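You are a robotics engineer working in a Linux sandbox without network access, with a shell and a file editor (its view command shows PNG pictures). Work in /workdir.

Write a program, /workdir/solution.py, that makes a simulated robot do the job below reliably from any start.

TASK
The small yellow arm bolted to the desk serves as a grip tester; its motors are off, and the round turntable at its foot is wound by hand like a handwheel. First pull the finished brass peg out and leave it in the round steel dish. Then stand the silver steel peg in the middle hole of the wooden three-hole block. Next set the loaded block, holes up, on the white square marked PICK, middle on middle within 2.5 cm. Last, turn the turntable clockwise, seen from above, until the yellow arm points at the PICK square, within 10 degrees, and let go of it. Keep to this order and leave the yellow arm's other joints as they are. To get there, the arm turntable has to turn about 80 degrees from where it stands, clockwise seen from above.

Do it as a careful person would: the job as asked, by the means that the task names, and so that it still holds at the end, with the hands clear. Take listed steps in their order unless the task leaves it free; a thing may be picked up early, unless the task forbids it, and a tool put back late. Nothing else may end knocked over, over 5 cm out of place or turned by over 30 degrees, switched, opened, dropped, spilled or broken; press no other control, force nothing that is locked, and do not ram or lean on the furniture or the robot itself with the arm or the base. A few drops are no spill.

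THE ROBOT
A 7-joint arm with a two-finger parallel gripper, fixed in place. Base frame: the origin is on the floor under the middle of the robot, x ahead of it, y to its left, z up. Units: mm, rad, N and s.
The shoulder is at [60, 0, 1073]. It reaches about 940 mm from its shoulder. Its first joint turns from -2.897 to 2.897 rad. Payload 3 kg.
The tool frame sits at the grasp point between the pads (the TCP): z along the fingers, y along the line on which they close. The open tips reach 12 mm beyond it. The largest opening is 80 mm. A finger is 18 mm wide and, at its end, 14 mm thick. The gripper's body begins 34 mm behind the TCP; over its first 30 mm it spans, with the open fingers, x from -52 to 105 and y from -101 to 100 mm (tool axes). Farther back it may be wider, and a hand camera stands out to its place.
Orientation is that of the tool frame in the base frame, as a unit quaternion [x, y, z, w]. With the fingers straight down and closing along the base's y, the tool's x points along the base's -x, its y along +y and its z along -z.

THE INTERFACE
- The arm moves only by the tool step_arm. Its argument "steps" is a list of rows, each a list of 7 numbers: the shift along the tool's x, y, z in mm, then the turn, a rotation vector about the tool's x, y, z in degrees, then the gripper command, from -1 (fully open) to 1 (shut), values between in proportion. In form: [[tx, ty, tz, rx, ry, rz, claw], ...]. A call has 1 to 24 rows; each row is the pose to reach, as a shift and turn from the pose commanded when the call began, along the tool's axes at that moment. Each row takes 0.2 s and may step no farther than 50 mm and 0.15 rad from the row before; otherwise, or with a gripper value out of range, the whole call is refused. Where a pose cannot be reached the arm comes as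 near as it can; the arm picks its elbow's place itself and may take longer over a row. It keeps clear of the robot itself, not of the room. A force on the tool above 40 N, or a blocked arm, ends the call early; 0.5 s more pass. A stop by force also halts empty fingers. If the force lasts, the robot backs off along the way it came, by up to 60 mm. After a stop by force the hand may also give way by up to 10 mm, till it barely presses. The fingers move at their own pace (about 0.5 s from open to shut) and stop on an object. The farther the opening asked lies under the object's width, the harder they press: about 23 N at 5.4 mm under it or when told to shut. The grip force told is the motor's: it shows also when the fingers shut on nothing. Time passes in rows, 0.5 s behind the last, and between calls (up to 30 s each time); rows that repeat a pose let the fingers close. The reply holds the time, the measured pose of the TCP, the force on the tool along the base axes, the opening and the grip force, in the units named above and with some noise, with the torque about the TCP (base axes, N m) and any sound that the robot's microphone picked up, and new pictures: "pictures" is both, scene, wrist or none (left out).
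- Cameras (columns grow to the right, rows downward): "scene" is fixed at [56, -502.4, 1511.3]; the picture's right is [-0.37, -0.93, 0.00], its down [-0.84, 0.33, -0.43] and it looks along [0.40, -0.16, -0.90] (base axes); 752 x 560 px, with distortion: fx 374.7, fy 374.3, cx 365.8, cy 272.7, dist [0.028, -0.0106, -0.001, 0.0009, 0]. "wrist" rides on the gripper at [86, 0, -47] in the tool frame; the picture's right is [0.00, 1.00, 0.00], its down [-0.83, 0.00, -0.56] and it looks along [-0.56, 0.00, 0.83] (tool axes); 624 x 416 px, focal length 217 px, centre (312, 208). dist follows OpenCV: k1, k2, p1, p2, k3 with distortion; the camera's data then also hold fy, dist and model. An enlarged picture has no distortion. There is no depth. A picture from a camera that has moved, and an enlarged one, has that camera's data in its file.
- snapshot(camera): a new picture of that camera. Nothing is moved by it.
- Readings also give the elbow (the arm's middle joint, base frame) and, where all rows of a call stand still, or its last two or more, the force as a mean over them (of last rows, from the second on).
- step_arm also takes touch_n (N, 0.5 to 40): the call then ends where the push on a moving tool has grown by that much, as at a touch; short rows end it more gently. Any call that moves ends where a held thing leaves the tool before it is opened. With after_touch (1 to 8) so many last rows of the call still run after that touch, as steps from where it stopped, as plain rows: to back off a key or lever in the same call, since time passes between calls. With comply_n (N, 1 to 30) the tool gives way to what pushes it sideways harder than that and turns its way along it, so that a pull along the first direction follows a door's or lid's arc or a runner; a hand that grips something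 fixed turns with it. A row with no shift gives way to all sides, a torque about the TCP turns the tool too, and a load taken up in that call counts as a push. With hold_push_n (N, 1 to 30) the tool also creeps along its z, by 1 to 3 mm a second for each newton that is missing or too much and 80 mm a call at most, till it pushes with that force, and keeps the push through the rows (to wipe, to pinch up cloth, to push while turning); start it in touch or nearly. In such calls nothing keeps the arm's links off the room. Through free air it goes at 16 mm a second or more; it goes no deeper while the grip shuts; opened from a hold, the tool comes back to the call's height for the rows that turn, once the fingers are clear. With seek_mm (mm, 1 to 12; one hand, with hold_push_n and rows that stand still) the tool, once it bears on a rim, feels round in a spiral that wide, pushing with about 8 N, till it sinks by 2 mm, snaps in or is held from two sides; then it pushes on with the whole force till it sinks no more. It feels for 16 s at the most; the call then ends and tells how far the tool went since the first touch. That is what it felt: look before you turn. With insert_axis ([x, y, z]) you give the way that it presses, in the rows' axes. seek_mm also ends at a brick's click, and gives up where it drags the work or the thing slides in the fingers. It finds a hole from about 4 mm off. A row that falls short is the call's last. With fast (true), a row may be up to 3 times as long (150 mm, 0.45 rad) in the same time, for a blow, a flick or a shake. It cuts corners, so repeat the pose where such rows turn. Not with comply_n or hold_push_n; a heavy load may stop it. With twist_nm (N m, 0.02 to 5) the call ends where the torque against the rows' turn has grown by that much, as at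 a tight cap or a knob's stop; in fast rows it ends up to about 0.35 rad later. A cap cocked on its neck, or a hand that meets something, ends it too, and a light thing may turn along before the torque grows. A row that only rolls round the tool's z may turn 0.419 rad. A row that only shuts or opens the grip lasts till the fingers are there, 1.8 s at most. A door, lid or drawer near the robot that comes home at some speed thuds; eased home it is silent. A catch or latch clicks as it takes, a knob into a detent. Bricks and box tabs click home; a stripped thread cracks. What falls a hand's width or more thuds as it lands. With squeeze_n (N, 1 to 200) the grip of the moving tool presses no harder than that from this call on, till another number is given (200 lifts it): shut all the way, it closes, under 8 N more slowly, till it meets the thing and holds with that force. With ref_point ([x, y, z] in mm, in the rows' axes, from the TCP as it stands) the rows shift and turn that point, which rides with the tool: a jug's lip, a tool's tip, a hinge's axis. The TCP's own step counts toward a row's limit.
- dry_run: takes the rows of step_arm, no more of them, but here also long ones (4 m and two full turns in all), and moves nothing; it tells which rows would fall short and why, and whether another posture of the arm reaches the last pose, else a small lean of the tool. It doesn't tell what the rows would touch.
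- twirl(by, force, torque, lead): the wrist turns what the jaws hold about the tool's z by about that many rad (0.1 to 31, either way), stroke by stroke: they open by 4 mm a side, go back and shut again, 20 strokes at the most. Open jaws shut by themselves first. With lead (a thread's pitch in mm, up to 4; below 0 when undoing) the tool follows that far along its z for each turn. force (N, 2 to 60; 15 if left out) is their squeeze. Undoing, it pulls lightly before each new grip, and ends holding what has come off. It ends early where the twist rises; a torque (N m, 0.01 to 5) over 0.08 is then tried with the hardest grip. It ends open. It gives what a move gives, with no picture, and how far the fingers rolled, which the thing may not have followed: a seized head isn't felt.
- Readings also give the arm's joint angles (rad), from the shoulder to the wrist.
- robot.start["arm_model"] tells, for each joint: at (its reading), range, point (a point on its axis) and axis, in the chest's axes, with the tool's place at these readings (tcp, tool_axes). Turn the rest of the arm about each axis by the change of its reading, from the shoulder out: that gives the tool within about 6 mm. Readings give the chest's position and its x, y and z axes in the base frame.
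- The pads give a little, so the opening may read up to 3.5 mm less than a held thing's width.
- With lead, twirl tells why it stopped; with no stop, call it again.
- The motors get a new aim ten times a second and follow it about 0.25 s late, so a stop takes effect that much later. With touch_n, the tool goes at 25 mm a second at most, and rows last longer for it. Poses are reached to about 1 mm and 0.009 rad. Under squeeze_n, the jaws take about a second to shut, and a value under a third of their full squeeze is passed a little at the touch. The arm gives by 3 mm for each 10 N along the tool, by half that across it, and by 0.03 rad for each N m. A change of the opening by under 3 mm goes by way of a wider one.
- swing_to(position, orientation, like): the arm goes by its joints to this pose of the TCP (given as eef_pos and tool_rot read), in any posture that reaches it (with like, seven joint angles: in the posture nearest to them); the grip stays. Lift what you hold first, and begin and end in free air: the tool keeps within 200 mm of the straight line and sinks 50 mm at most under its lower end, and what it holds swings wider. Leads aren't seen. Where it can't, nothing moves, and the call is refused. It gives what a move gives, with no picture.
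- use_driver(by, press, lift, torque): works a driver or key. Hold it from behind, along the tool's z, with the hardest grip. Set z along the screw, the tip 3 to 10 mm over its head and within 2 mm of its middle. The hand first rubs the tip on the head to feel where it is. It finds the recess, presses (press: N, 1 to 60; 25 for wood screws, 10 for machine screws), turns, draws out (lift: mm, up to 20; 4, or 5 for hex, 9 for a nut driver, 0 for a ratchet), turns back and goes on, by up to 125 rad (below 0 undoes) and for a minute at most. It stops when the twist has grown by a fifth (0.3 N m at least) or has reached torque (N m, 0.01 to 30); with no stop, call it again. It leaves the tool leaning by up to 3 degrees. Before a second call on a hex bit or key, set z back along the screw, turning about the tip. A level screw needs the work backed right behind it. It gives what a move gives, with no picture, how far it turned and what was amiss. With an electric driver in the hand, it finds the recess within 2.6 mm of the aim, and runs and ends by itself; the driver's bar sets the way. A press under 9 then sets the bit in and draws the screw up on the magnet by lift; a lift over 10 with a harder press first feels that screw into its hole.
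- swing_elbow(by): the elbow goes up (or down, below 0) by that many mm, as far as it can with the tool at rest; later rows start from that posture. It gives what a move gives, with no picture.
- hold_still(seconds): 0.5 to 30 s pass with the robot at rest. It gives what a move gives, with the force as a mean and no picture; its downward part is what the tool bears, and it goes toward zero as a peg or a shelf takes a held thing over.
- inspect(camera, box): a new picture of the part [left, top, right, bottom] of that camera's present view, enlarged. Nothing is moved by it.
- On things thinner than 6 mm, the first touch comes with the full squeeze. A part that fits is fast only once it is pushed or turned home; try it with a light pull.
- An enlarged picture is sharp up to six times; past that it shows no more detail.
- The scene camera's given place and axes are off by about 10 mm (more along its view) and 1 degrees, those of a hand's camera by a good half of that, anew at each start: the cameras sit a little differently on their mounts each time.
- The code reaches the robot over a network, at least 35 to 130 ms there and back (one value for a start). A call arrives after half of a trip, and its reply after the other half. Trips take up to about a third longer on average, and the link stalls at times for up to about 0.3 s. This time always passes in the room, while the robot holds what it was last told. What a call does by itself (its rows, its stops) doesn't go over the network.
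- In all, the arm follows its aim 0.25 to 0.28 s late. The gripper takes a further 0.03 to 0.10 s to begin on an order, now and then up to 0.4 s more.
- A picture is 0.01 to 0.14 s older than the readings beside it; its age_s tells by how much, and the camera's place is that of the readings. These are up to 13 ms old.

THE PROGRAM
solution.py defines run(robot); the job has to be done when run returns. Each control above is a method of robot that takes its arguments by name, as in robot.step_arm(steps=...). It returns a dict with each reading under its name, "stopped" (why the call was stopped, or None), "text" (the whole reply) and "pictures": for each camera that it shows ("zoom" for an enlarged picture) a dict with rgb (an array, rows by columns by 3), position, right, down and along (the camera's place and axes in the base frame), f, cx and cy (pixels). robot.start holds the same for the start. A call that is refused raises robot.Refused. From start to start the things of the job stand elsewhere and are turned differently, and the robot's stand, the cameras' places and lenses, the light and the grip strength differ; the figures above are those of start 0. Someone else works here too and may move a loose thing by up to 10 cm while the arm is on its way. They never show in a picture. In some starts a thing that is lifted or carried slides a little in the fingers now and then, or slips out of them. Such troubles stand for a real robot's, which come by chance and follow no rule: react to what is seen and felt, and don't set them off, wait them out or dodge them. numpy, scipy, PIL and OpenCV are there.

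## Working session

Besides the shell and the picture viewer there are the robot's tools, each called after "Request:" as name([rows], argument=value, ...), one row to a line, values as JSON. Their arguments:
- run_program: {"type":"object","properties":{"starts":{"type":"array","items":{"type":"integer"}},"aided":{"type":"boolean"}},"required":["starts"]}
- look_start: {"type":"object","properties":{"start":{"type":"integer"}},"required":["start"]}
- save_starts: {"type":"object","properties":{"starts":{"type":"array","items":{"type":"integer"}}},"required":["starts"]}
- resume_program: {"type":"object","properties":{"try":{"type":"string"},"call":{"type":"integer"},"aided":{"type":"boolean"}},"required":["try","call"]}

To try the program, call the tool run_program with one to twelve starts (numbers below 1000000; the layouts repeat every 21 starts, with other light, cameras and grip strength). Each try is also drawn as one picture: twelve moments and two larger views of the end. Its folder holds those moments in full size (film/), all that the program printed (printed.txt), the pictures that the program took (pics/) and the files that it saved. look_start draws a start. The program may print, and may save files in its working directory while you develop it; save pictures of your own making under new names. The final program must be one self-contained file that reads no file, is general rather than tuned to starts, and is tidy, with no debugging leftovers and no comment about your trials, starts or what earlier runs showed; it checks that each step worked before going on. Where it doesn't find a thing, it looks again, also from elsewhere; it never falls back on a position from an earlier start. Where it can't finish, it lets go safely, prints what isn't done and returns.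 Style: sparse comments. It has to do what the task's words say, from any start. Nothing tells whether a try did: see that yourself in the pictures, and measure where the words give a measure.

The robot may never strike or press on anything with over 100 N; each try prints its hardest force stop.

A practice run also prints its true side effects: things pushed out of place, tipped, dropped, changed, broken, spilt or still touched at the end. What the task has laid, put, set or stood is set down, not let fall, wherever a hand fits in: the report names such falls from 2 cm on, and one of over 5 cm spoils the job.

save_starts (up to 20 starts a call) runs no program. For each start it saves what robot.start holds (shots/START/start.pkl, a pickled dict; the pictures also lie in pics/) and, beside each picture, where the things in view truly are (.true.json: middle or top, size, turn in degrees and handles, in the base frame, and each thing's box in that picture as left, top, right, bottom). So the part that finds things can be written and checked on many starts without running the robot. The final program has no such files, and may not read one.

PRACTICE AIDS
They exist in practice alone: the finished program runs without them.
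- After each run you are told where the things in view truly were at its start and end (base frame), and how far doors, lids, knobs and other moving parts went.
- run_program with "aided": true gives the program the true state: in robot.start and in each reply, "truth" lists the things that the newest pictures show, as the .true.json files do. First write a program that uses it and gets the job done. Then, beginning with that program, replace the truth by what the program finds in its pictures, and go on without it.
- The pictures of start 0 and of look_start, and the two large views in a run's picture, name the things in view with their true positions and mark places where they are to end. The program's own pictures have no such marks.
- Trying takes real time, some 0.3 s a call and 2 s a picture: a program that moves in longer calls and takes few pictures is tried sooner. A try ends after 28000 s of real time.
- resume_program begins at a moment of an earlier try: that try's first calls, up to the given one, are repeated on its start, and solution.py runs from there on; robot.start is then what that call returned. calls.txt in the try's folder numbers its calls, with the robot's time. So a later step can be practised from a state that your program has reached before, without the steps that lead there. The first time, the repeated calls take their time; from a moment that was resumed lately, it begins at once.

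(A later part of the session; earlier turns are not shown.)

View /workdir/dev/sheet0.png

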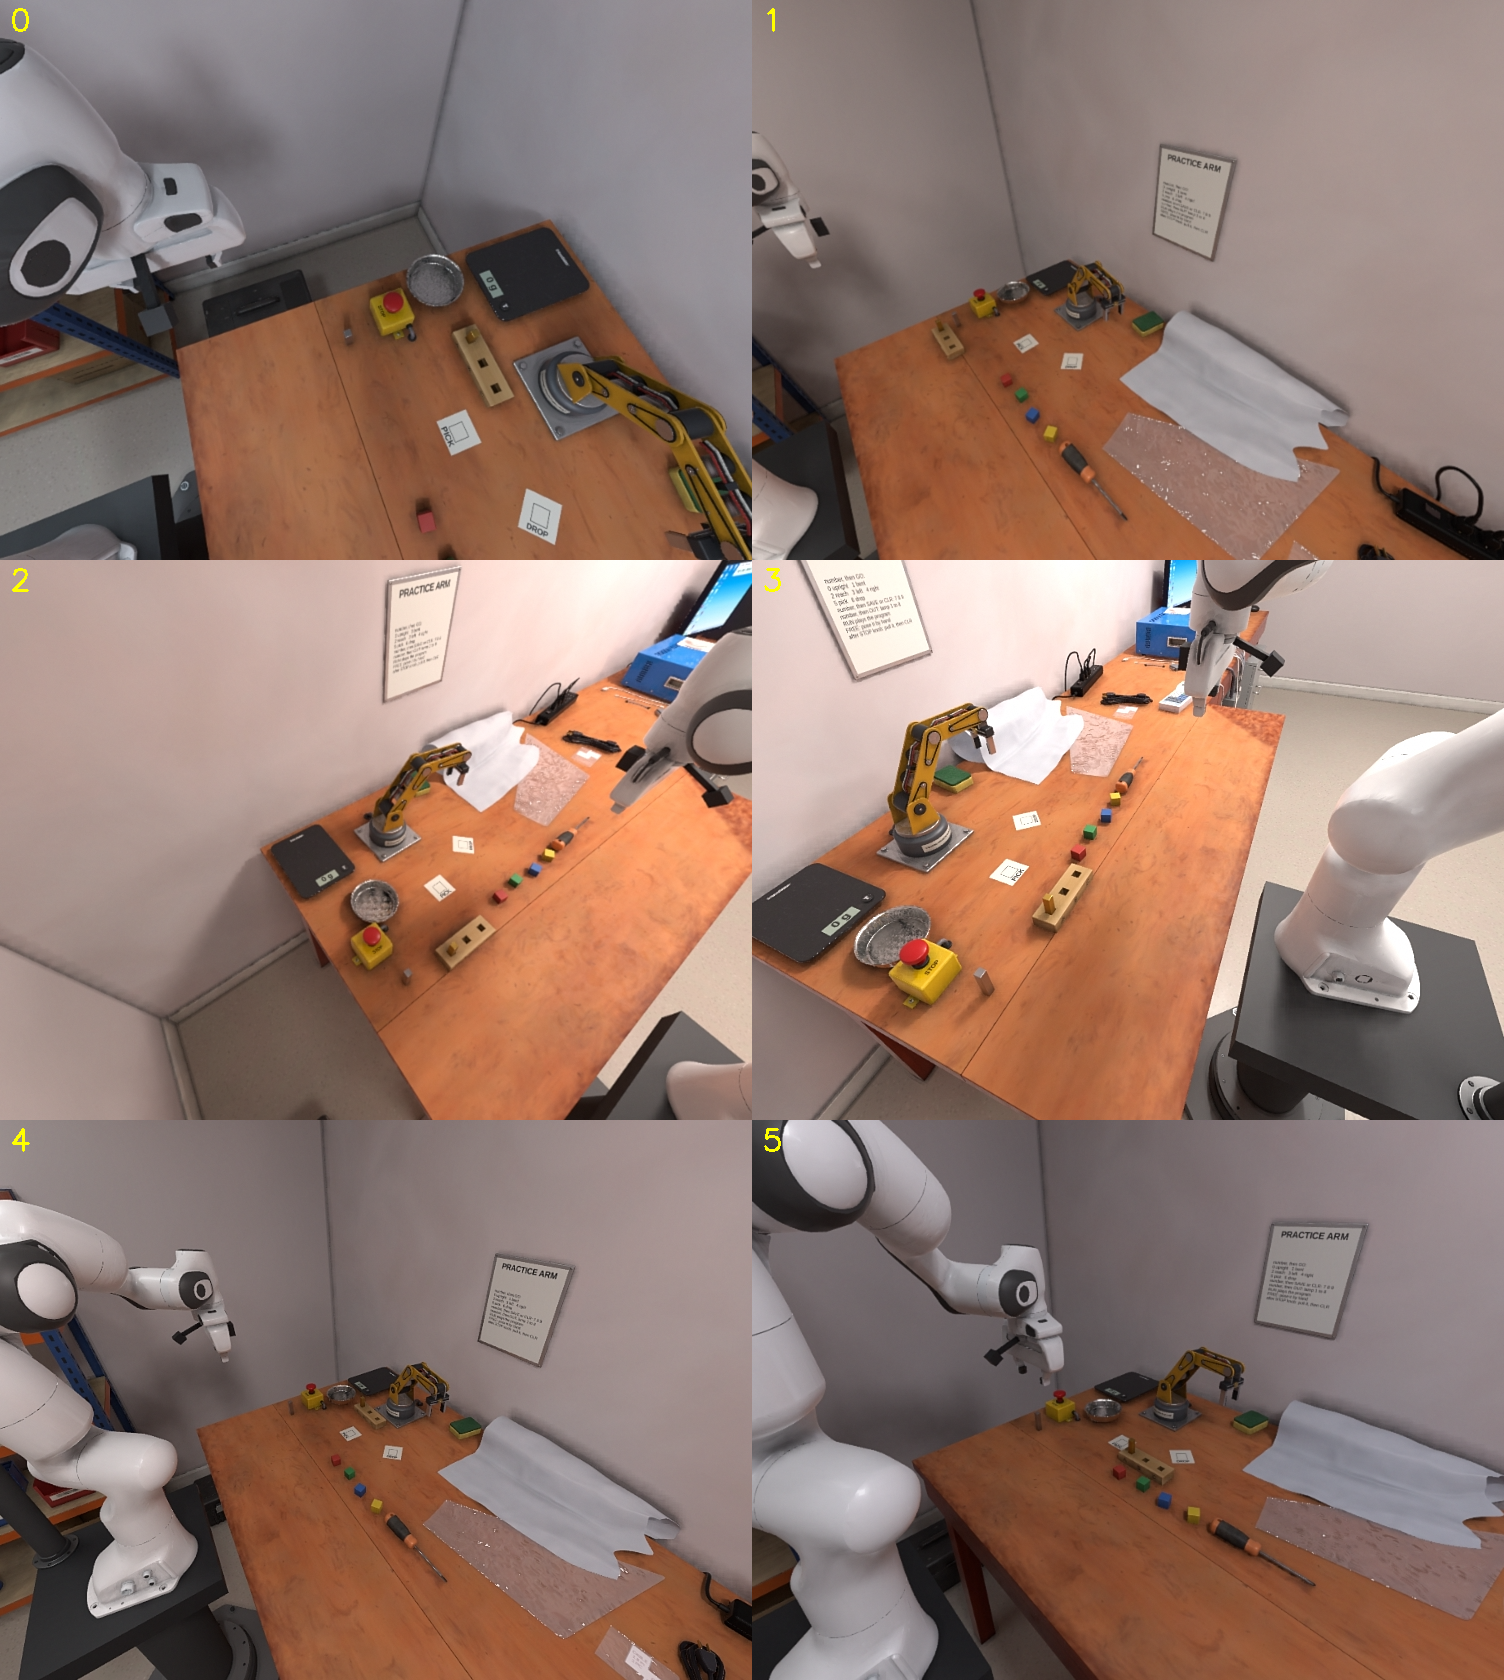

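View /workdir/dev/sheet1.png

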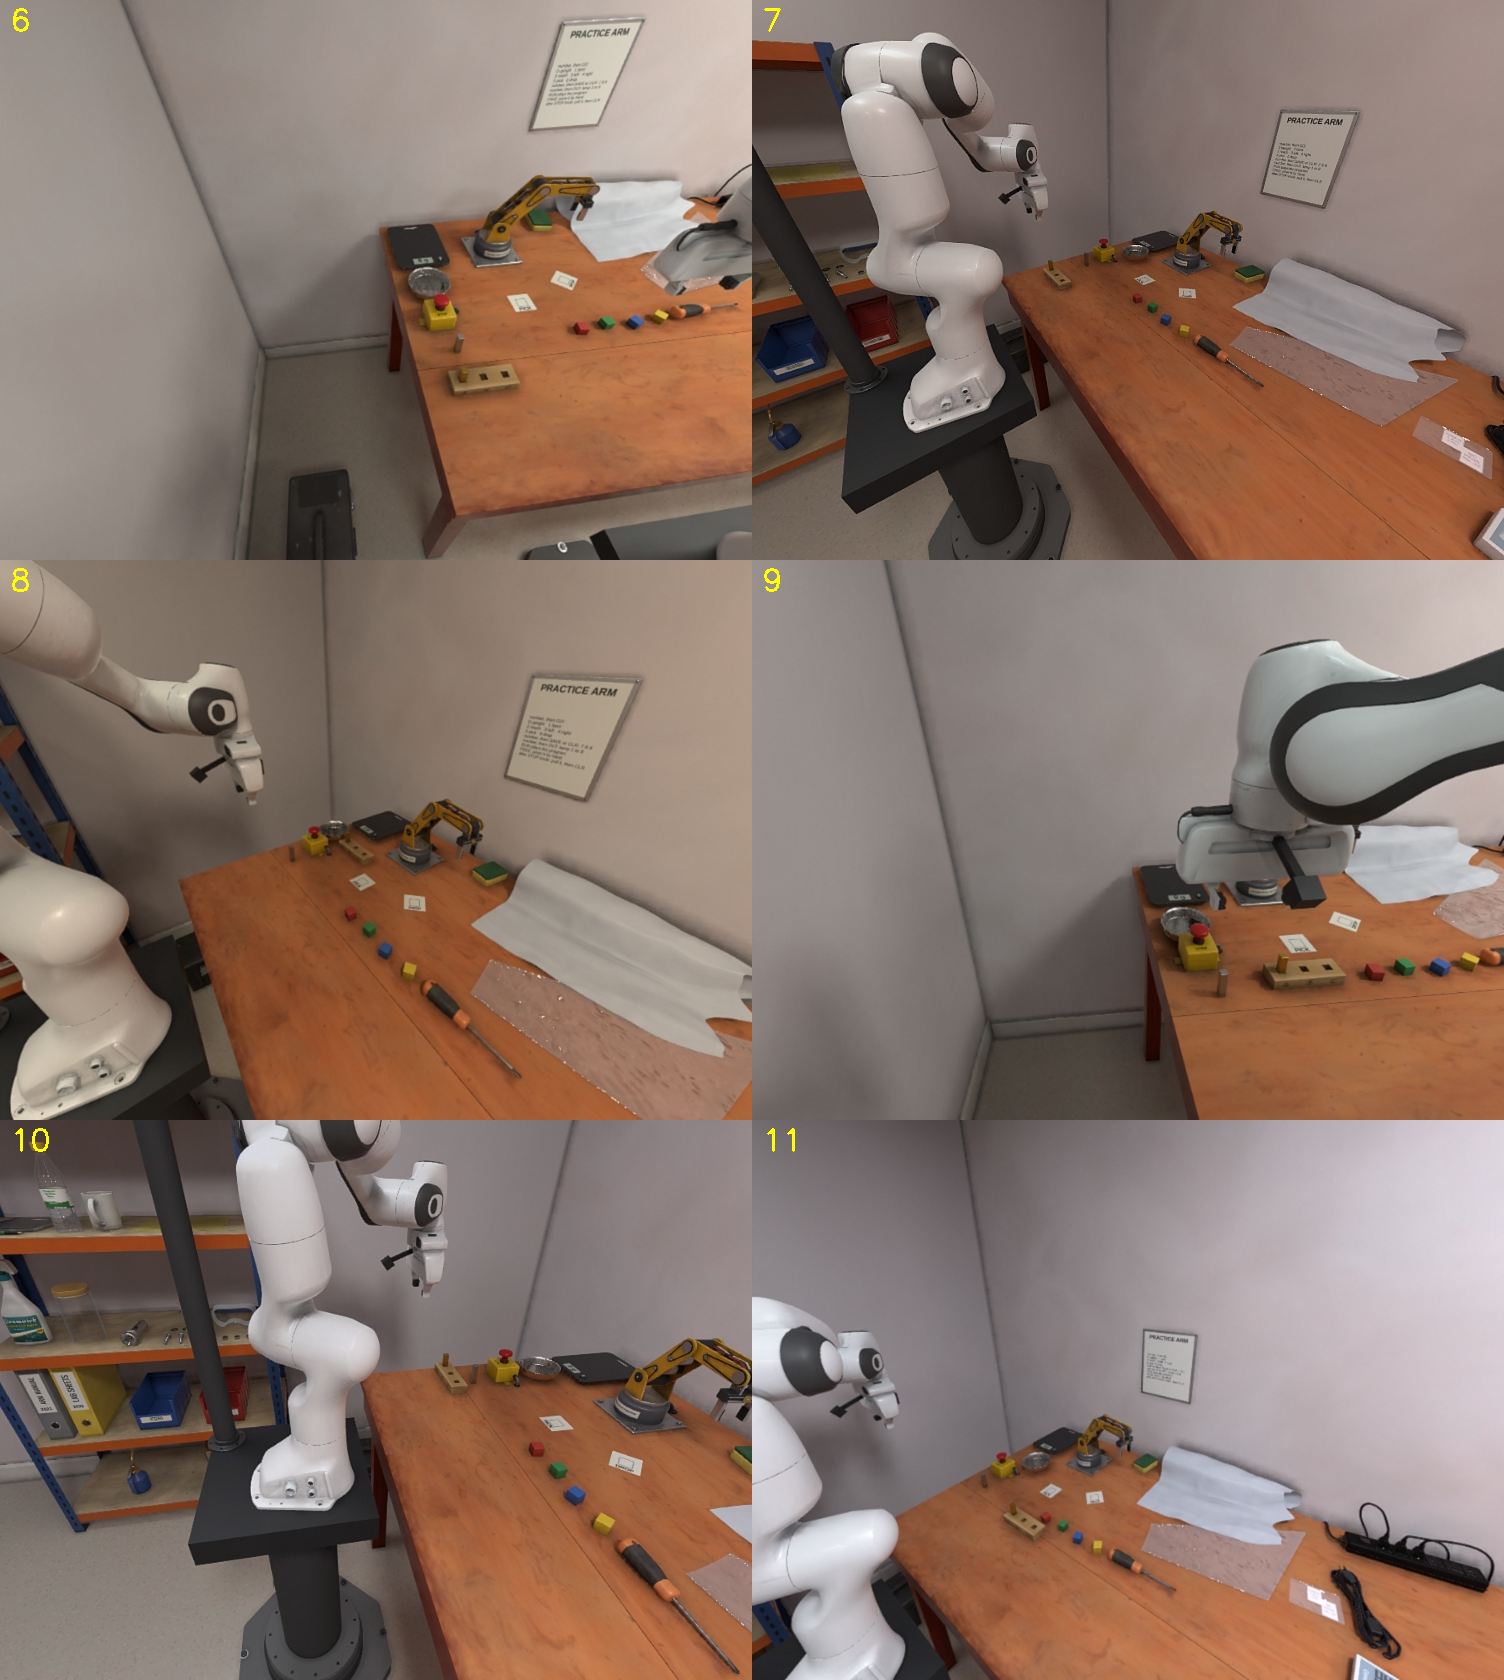

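View /workdir/dev/sheet2.png

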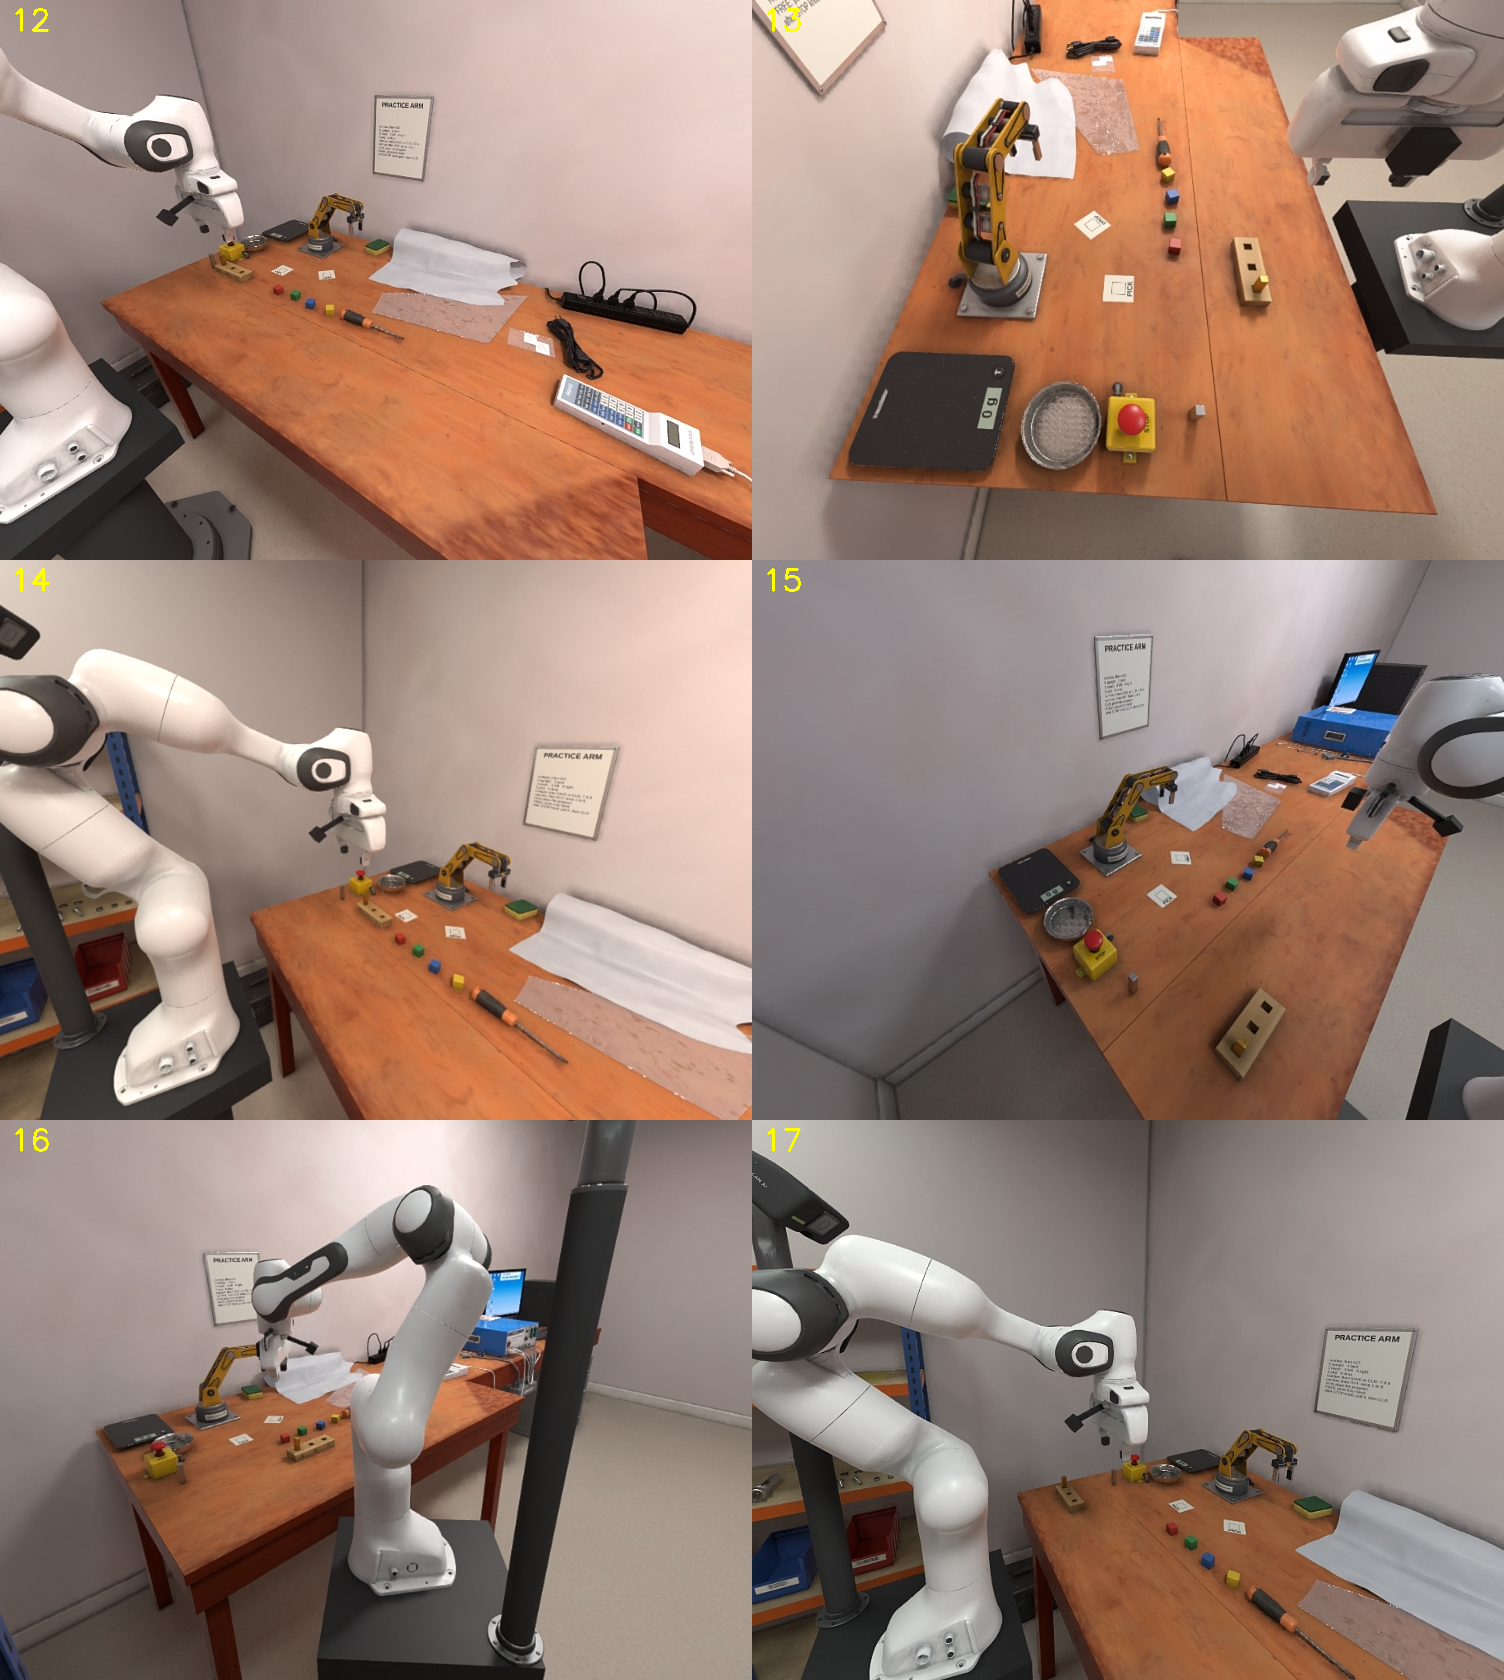

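View /workdir/dev/sheet3.png

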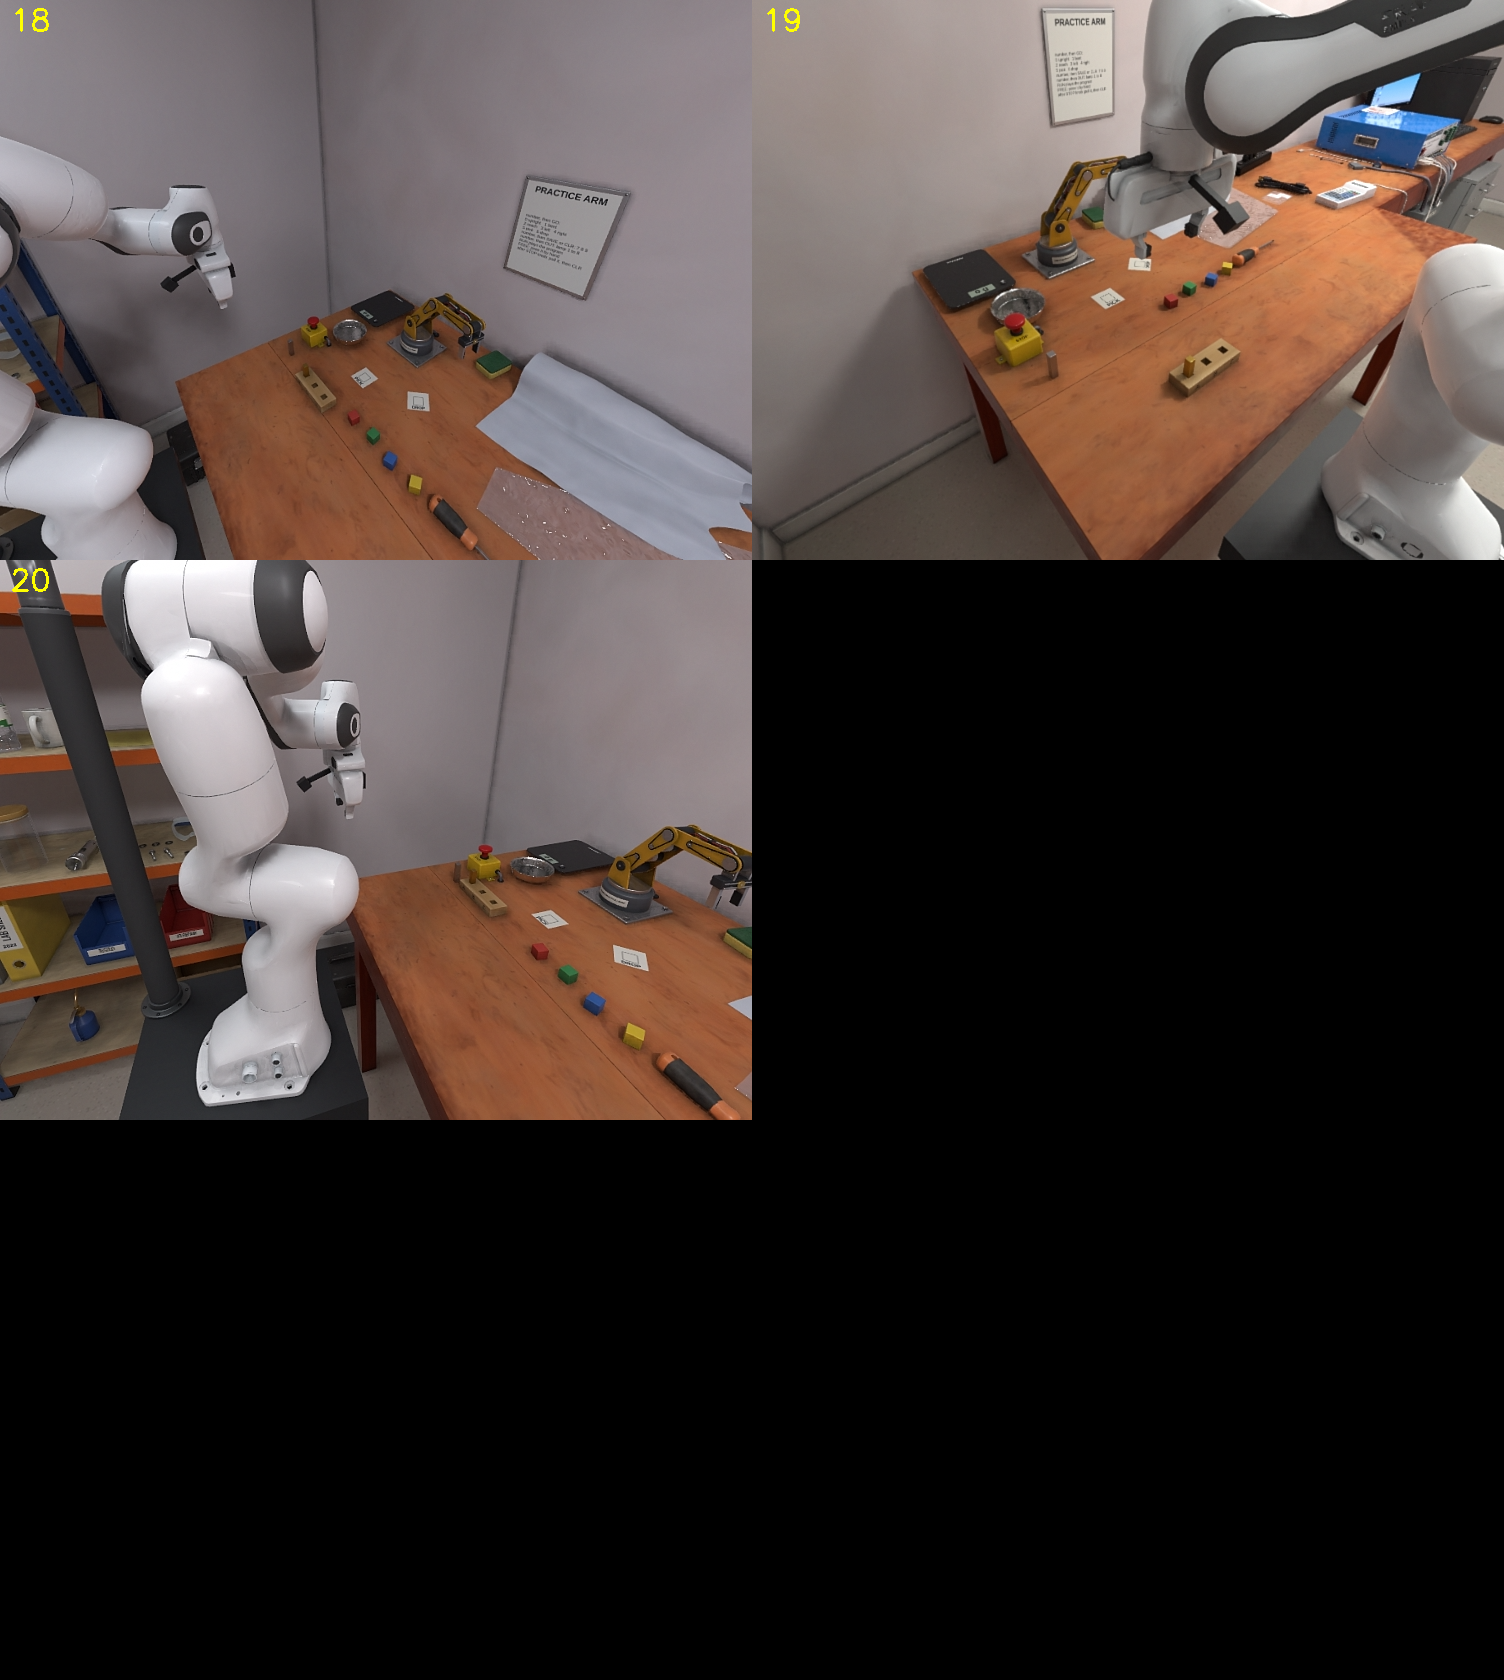

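```bash
cd /workdir; cat > solution.py <<'EOF'
import numpy as np, json
def proj(c,p):
    d=np.array(p)-c['position']; z=d@c['along']
    return c['cx']+c['f']*(d@c['right'])/z, c['cy']+c['f']*(d@c['down'])/z, z
def run(robot):
    c=robot.start['pictures']['scene']
    T={t['name']:t for t in robot.start['truth']} if isinstance(robot.start['truth'],list) else robot.start['truth']
    print(robot.start['truth'])
    for n,r in (('arm turntable',130),('arm turntable',280),('peg block',110),('steel peg',80),('steel parts dish',100),('pick sticker',80)):
        t=T[n]; u,v,z=proj(c,t.get('centre',t.get('top')))
        h=r*c['f']/z
        o=robot.inspect(camera='scene',box=[int(max(0,u-h*1.3)),int(max(0,v-h)),int(min(752,u+h*1.3)),int(min(560,v+h))])
        print(o['text']); print({k:(v if k!='rgb' else v.shape) for k,v in o['pictures']['zoom'].items()})
    print(o.keys())
EOF
```

```text
(no output)
```

Request:
run_program(starts=[3,13], aided=true)

```text
start 3: the program ran to its end; ended at 1 s after 6 calls; force stops 0; side effects: none; picture: runs/003_start3/film.png
truly, at the start (base frame, mm): brass peg middle [521.0, 149.0, 796.0], turned -90.0 degrees; steel parts dish middle [741.0, 302.0, 777.0], turned 10.0 degrees; steel peg middle [540.0, 310.0, 790.0], turned -90.0 degrees; peg hole b top [521.0, 99.0, 766.0], turned -90.0 degrees; peg block middle [521.0, 99.0, 773.0], turned -90.0 degrees; pick sticker top [670.0, 80.0, 760.0], turned -90.0 degrees; arm turntable middle [900.0, 80.0, 852.0], turned to 80.0 degrees (shut 0.0, open 90.0); test cube middle [555.0, -164.0, 772.0], turned -71.0 degrees; test cube middle [563.0, -236.0, 772.0], turned -57.0 degrees; test cube middle [563.0, -92.0, 772.0], turned -85.0 degrees;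 test cube middle [555.0, -20.0, 772.0], turned -99.0 degrees; cross screwdriver middle [575.0, -380.0, 775.0], turned -86.0 degrees
truly, at the end (base frame, mm): brass peg middle [521.0, 149.0, 796.0], turned -90.0 degrees; steel parts dish middle [741.0, 302.0, 777.0], turned 10.0 degrees; steel peg middle [540.0, 310.0, 790.0], turned -90.0 degrees; peg hole b top [521.0, 99.0, 766.0], turned -90.0 degrees; peg block middle [521.0, 99.0, 773.0], turned -90.0 degrees; pick sticker top [670.0, 80.0, 760.0], turned -90.0 degrees; arm turntable middle [900.0, 80.0, 852.0], turned to 80.0 degrees (shut 0.0, open 90.0); test cube middle [555.0, -164.0, 772.0], turned -71.0 degrees; test cube middle [563.0, -236.0, 772.0], turned -57.0 degrees; test cube middle [563.0, -92.0, 772.0], turned -85.0 degrees; test cube middle [555.0, -20.0, 772.0], turned -99.0 degrees; cross screwdriver middle [575.0, -380.0, 775.0], turned -86.0 degrees
truly, parts that move: arm turntable turns from 0 (shut) to 90 (open) degrees: 80 at the start, 80 to 80 on the way, 80 at the end
e': [563.0, -236.0, 772.0], 'size': [25.0, 25.0, 25.0], 'yaw': -57.0, 'tilt': 0, 'foot_top_z': [760.0, 785.0]}, {'name': 'test cube', 'centre': [563.0, -92.0, 772.0], 'size': [25.0, 25.0, 25.0], 'yaw': -85.0, 'tilt': 0, 'foot_top_z': [760.0, 785.0]}, {'name': 'test cube', 'centre': [555.0, -20.0, 772.0], 'size': [25.0, 25.0, 25.0], 'yaw': -99.0, 'tilt': 0, 'foot_top_z': [760.0, 785.0]}, {'name': 'cross screwdriver', 'centre': [575.0, -380.0, 775.0], 'size': [204.0, 34.0, 31.0], 'yaw': -86.0, 'tilt': 0, 'foot_top_z': [760.0, 791.0], 'handles': [[571.0, -324.0, 775.0]]}]
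4.73 times; it has an f, cx and cy of its own
{'position': array([ 224.6,  489.6, 1355.1]), 'right': array([-0.9162, -0.4007,  0.    ]), 'down': array([-0.2615,  0.598 , -0.7576]), 'along': array([ 0.3036, -0.6941, -0.6527]), 'f': 1771.0, 'cx': 1354.5, 'cy': 370.3, 'age_s': 0.105, 'rgb': (561, 752, 3)}
2.19 times; it has an f, cx and cy of its own
{'position': array([ 224.6,  489.6, 1355.1]), 'right': array([-0.9162, -0.4007,  0.    ]), 'down': array([-0.2615,  0.598 , -0.7576]), 'along': array([ 0.3036, -0.6941, -0.6527]), 'f': 820.0, 'cx': 816.1, 'cy': 321.7, 'age_s': 0.098, 'rgb': (561, 752, 3)}
5.01 times; it has an f, cx and cy of its own
{'position': array([ 224.6,  489.6, 1355.1]), 'right': array([-0.9162, -0.4007,  0.    ]), 'down': array([-0.2615,  0.598 , -0.7576]), 'along': array([ 0.3036, -0.6941, -0.6527]), 'f': 1877.9, 'cx': 670.0, 'cy': -46.6, 'age_s': 0.105, 'rgb': (561, 752, 3)}
5.52 times; it has an f, cx and cy of its own
{'position': array([ 224.6,  489.6, 1355.1]), 'right': array([-0.9162, -0.4007,  0.    ]), 'down': array([-0.2615,  0.598 , -0.7576]), 'along': array([ 0.3036, -0.6941, -0.6527]), 'f': 2069.0, 'cx': 1137.6, 'cy': -551.0, 'age_s': 0.101, 'rgb': (561, 752, 3)}
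4.99 times; it has an f, cx and cy of its own
{'position': array([ 224.6,  489.6, 1355.1]), 'right': array([-0.9162, -0.4007,  0.    ]), 'down': array([-0.2615,  0.598 , -0.7576]), 'along': array([ 0.3036, -0.6941, -0.6527]), 'f': 1868.4, 'cx': 1486.4, 'cy': -249.3, 'age_s': 0.108, 'rgb': (561, 752, 3)}
7.58 times; it has an f, cx and cy of its own
{'position': array([ 224.6,  489.6, 1355.1]), 'right': array([-0.9162, -0.4007,  0.    ]), 'down': array([-0.2615,  0.598 , -0.7576]), 'along': array([ 0.3036, -0.6941, -0.6527]), 'f': 2840.6, 'cx': 1236.2, 'cy': -32.8, 'age_s': 0.081, 'rgb': (561, 752, 3)}
dict_keys(['stopped', 'text', '7.58 times; it has an f, cx and cy of its own', 'truth', 'pictures'])

start 13: the program ran to its end; ended at 1 s after 6 calls; force stops 0; side effects: none; picture: runs/003_start13/film.png
truly, at the start (base frame, mm): brass peg middle [85.0, -408.0, 796.0], turned 180.0 degrees; steel parts dish middle [333.0, -745.0, 777.0], turned -70.0 degrees; steel peg middle [310.0, -540.0, 790.0], turned 180.0 degrees; peg hole b top [35.0, -408.0, 766.0], turned 180.0 degrees; peg block middle [35.0, -408.0, 773.0], turned 180.0 degrees; pick sticker top [80.0, -670.0, 760.0], turned 180.0 degrees; arm turntable middle [80.0, -900.0, 852.0], turned to 80.0 degrees (shut 0.0, open 90.0); test cube middle [-20.0, -555.0, 772.0], turned 171.0 degrees; test cube middle [-92.0, -563.0, 772.0], turned -175.0 degrees; test cube middle [-164.0, -555.0, 772.0], turned -161.0 degrees; emergency stop knob middle [330.0, -640.0, 836.0], slid to 0.0 (shut 0.0, open 7.0)
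truly, at the end (base frame, mm): brass peg middle [85.0, -408.0, 796.0], turned 180.0 degrees; steel parts dish middle [333.0, -745.0, 777.0], turned -70.0 degrees; steel peg middle [310.0, -540.0, 790.0], turned 180.0 degrees; peg hole b top [35.0, -408.0, 766.0], turned 180.0 degrees; peg block middle [35.0, -408.0, 773.0], turned 180.0 degrees; pick sticker top [80.0, -670.0, 760.0], turned 180.0 degrees; arm turntable middle [80.0, -900.0, 852.0], turned to 80.0 degrees (shut 0.0, open 90.0); test cube middle [-20.0, -555.0, 772.0], turned 171.0 degrees; test cube middle [-92.0, -563.0, 772.0], turned -175.0 degrees; test cube middle [-164.0, -555.0, 772.0], turned -161.0 degrees; emergency stop knob middle [330.0, -640.0, 836.0], slid to 0.0 (shut 0.0, open 7.0)
truly, parts that move: arm turntable turns from 0 (shut) to 90 (open) degrees: 80 at the start, 80 to 80 on the way, 80 at the end; emergency stop knob slides from 0 (shut) to 7 (open) mm: 0 at the start, 0 to 0 on the way, 0 at the end
: [-20.0, -555.0, 772.0], 'size': [25.0, 25.0, 25.0], 'yaw': 171.0, 'tilt': 0, 'foot_top_z': [760.0, 785.0]}, {'name': 'test cube', 'centre': [-92.0, -563.0, 772.0], 'size': [25.0, 25.0, 25.0], 'yaw': -175.0, 'tilt': 0, 'foot_top_z': [760.0, 785.0]}, {'name': 'test cube', 'centre': [-164.0, -555.0, 772.0], 'size': [25.0, 25.0, 25.0], 'yaw': -161.0, 'tilt': 0, 'foot_top_z': [760.0, 785.0]}, {'name': 'emergency stop knob', 'centre': [330.0, -640.0, 836.0], 'handles': [[330.0, -640.0, 843.0]], 'moves': 'slides', 'axis': [0.0, 0.0, -1.0], 'now': 0.0, 'shut_open': [0.0, 7.0]}]
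4.01 times; it has an f, cx and cy of its own
{'position': array([ 392.2, -650.3, 1352.1]), 'right': array([-0.0362,  0.9993,  0.    ]), 'down': array([ 0.8542,  0.031 , -0.519 ]), 'along': array([-0.5186, -0.0188, -0.8548]), 'f': 1285.5, 'cx': 890.1, 'cy': 314.9, 'age_s': 0.075, 'rgb': (561, 752, 3)}
1.87 times; it has an f, cx and cy of its own
{'position': array([ 392.2, -650.3, 1352.1]), 'right': array([-0.0362,  0.9993,  0.    ]), 'down': array([ 0.8542,  0.031 , -0.519 ]), 'along': array([-0.5186, -0.0188, -0.8548]), 'f': 599.2, 'cx': 613.2, 'cy': 295.9, 'age_s': 0.072, 'rgb': (561, 752, 3)}
5.35 times; it has an f, cx and cy of its own
{'position': array([ 392.2, -650.3, 1352.1]), 'right': array([-0.0362,  0.9993,  0.    ]), 'down': array([ 0.8542,  0.031 , -0.519 ]), 'along': array([-0.5186, -0.0188, -0.8548]), 'f': 1714.6, 'cx': -261.4, 'cy': 275.9, 'age_s': 0.069, 'rgb': (561, 752, 3)}
5.70 times; it has an f, cx and cy of its own
{'position': array([ 392.2, -650.3, 1352.1]), 'right': array([-0.0362,  0.9993,  0.    ]), 'down': array([ 0.8542,  0.031 , -0.519 ]), 'along': array([-0.5186, -0.0188, -0.8548]), 'f': 1829.3, 'cx': -15.9, 'cy': -501.8, 'age_s': 0.066, 'rgb': (561, 752, 3)}
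4.64 times; it has an f, cx and cy of its own
{'position': array([ 392.2, -650.3, 1352.1]), 'right': array([-0.0362,  0.9993,  0.    ]), 'down': array([ 0.8542,  0.031 , -0.519 ]), 'along': array([-0.5186, -0.0188, -0.8548]), 'f': 1489.3, 'cx': 640.7, 'cy': -409.0, 'age_s': 0.109, 'rgb': (561, 752, 3)}
7.27 times; it has an f, cx and cy of its own
{'position': array([ 392.2, -650.3, 1352.1]), 'right': array([-0.0362,  0.9993,  0.    ]), 'down': array([ 0.8542,  0.031 , -0.519 ]), 'along': array([-0.5186, -0.0188, -0.8548]), 'f': 2332.5, 'cx': 410.9, 'cy': 143.4, 'age_s': 0.106, 'rgb': (561, 752, 3)}
dict_keys(['stopped', 'text', '7.27 times; it has an f, cx and cy of its own', 'truth', 'pictures'])
```

```bash
cd /workdir; ls -R runs/003_start3; cat runs/003_start3/calls.txt; cat > dev/sheet.py <<'EOF'
import sys,cv2,numpy as np
def sheet(files,out,cols=2,w=752):
    ims=[]
    for f in files:
        im=cv2.imread(f) if isinstance(f,str) else f
        h=int(im.shape[0]*w/im.shape[1]); im=cv2.resize(im,(w,h),interpolation=cv2.INTER_AREA if w<im.shape[1] else cv2.INTER_CUBIC)
        if isinstance(f,str): cv2.putText(im,f.replace('runs/','').replace('pics/',''),(5,15),0,.45,(0,255,255),1)
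        ims.append(im)
    H=max(i.shape[0] for i in ims)
    ims=[np.pad(i,((0,H-i.shape[0]),(0,0),(0,0))) for i in ims]
    while len(ims)%cols: ims.append(np.zeros_like(ims[0]))
    cv2.imwrite(out,np.vstack([np.hstack(ims[i:i+cols]) for i in range(0,len(ims),cols)]))
if __name__=='__main__':
    sheet(sys.argv[4:],sys.argv[1],int(sys.argv[2]),int(sys.argv[3]))
EOF
python3 dev/sheet.py dev/a.png 2 752 runs/003_start3/pics/*zoom*.png;python3 dev/sheet.py dev/b.png 2 752 runs/003_start13/pics/*zoom*.png
```

```text
runs/003_start3:
calls.txt
film
film.png
pics
printed.txt
solution.py

runs/003_start3/film:
00_0s.png
01_0s.png
02_0s.png
03_0s.png
04_0s.png
05_0s.png
06_1s.png
07_1s.png
08_1s.png
09_1s.png
10_1s.png
11_1s.png

runs/003_start3/pics:
000_scene.json
000_scene.png
000_wrist.json
000_wrist.png
001_zoom.json
001_zoom.png
002_zoom.json
002_zoom.png
003_zoom.json
003_zoom.png
004_zoom.json
004_zoom.png
005_zoom.json
005_zoom.png
006_zoom.json
006_zoom.png
1 0.1 s inspect
2 0.3 s inspect
3 0.4 s inspect
4 0.6 s inspect
5 0.7 s inspect
6 0.8 s inspect
```

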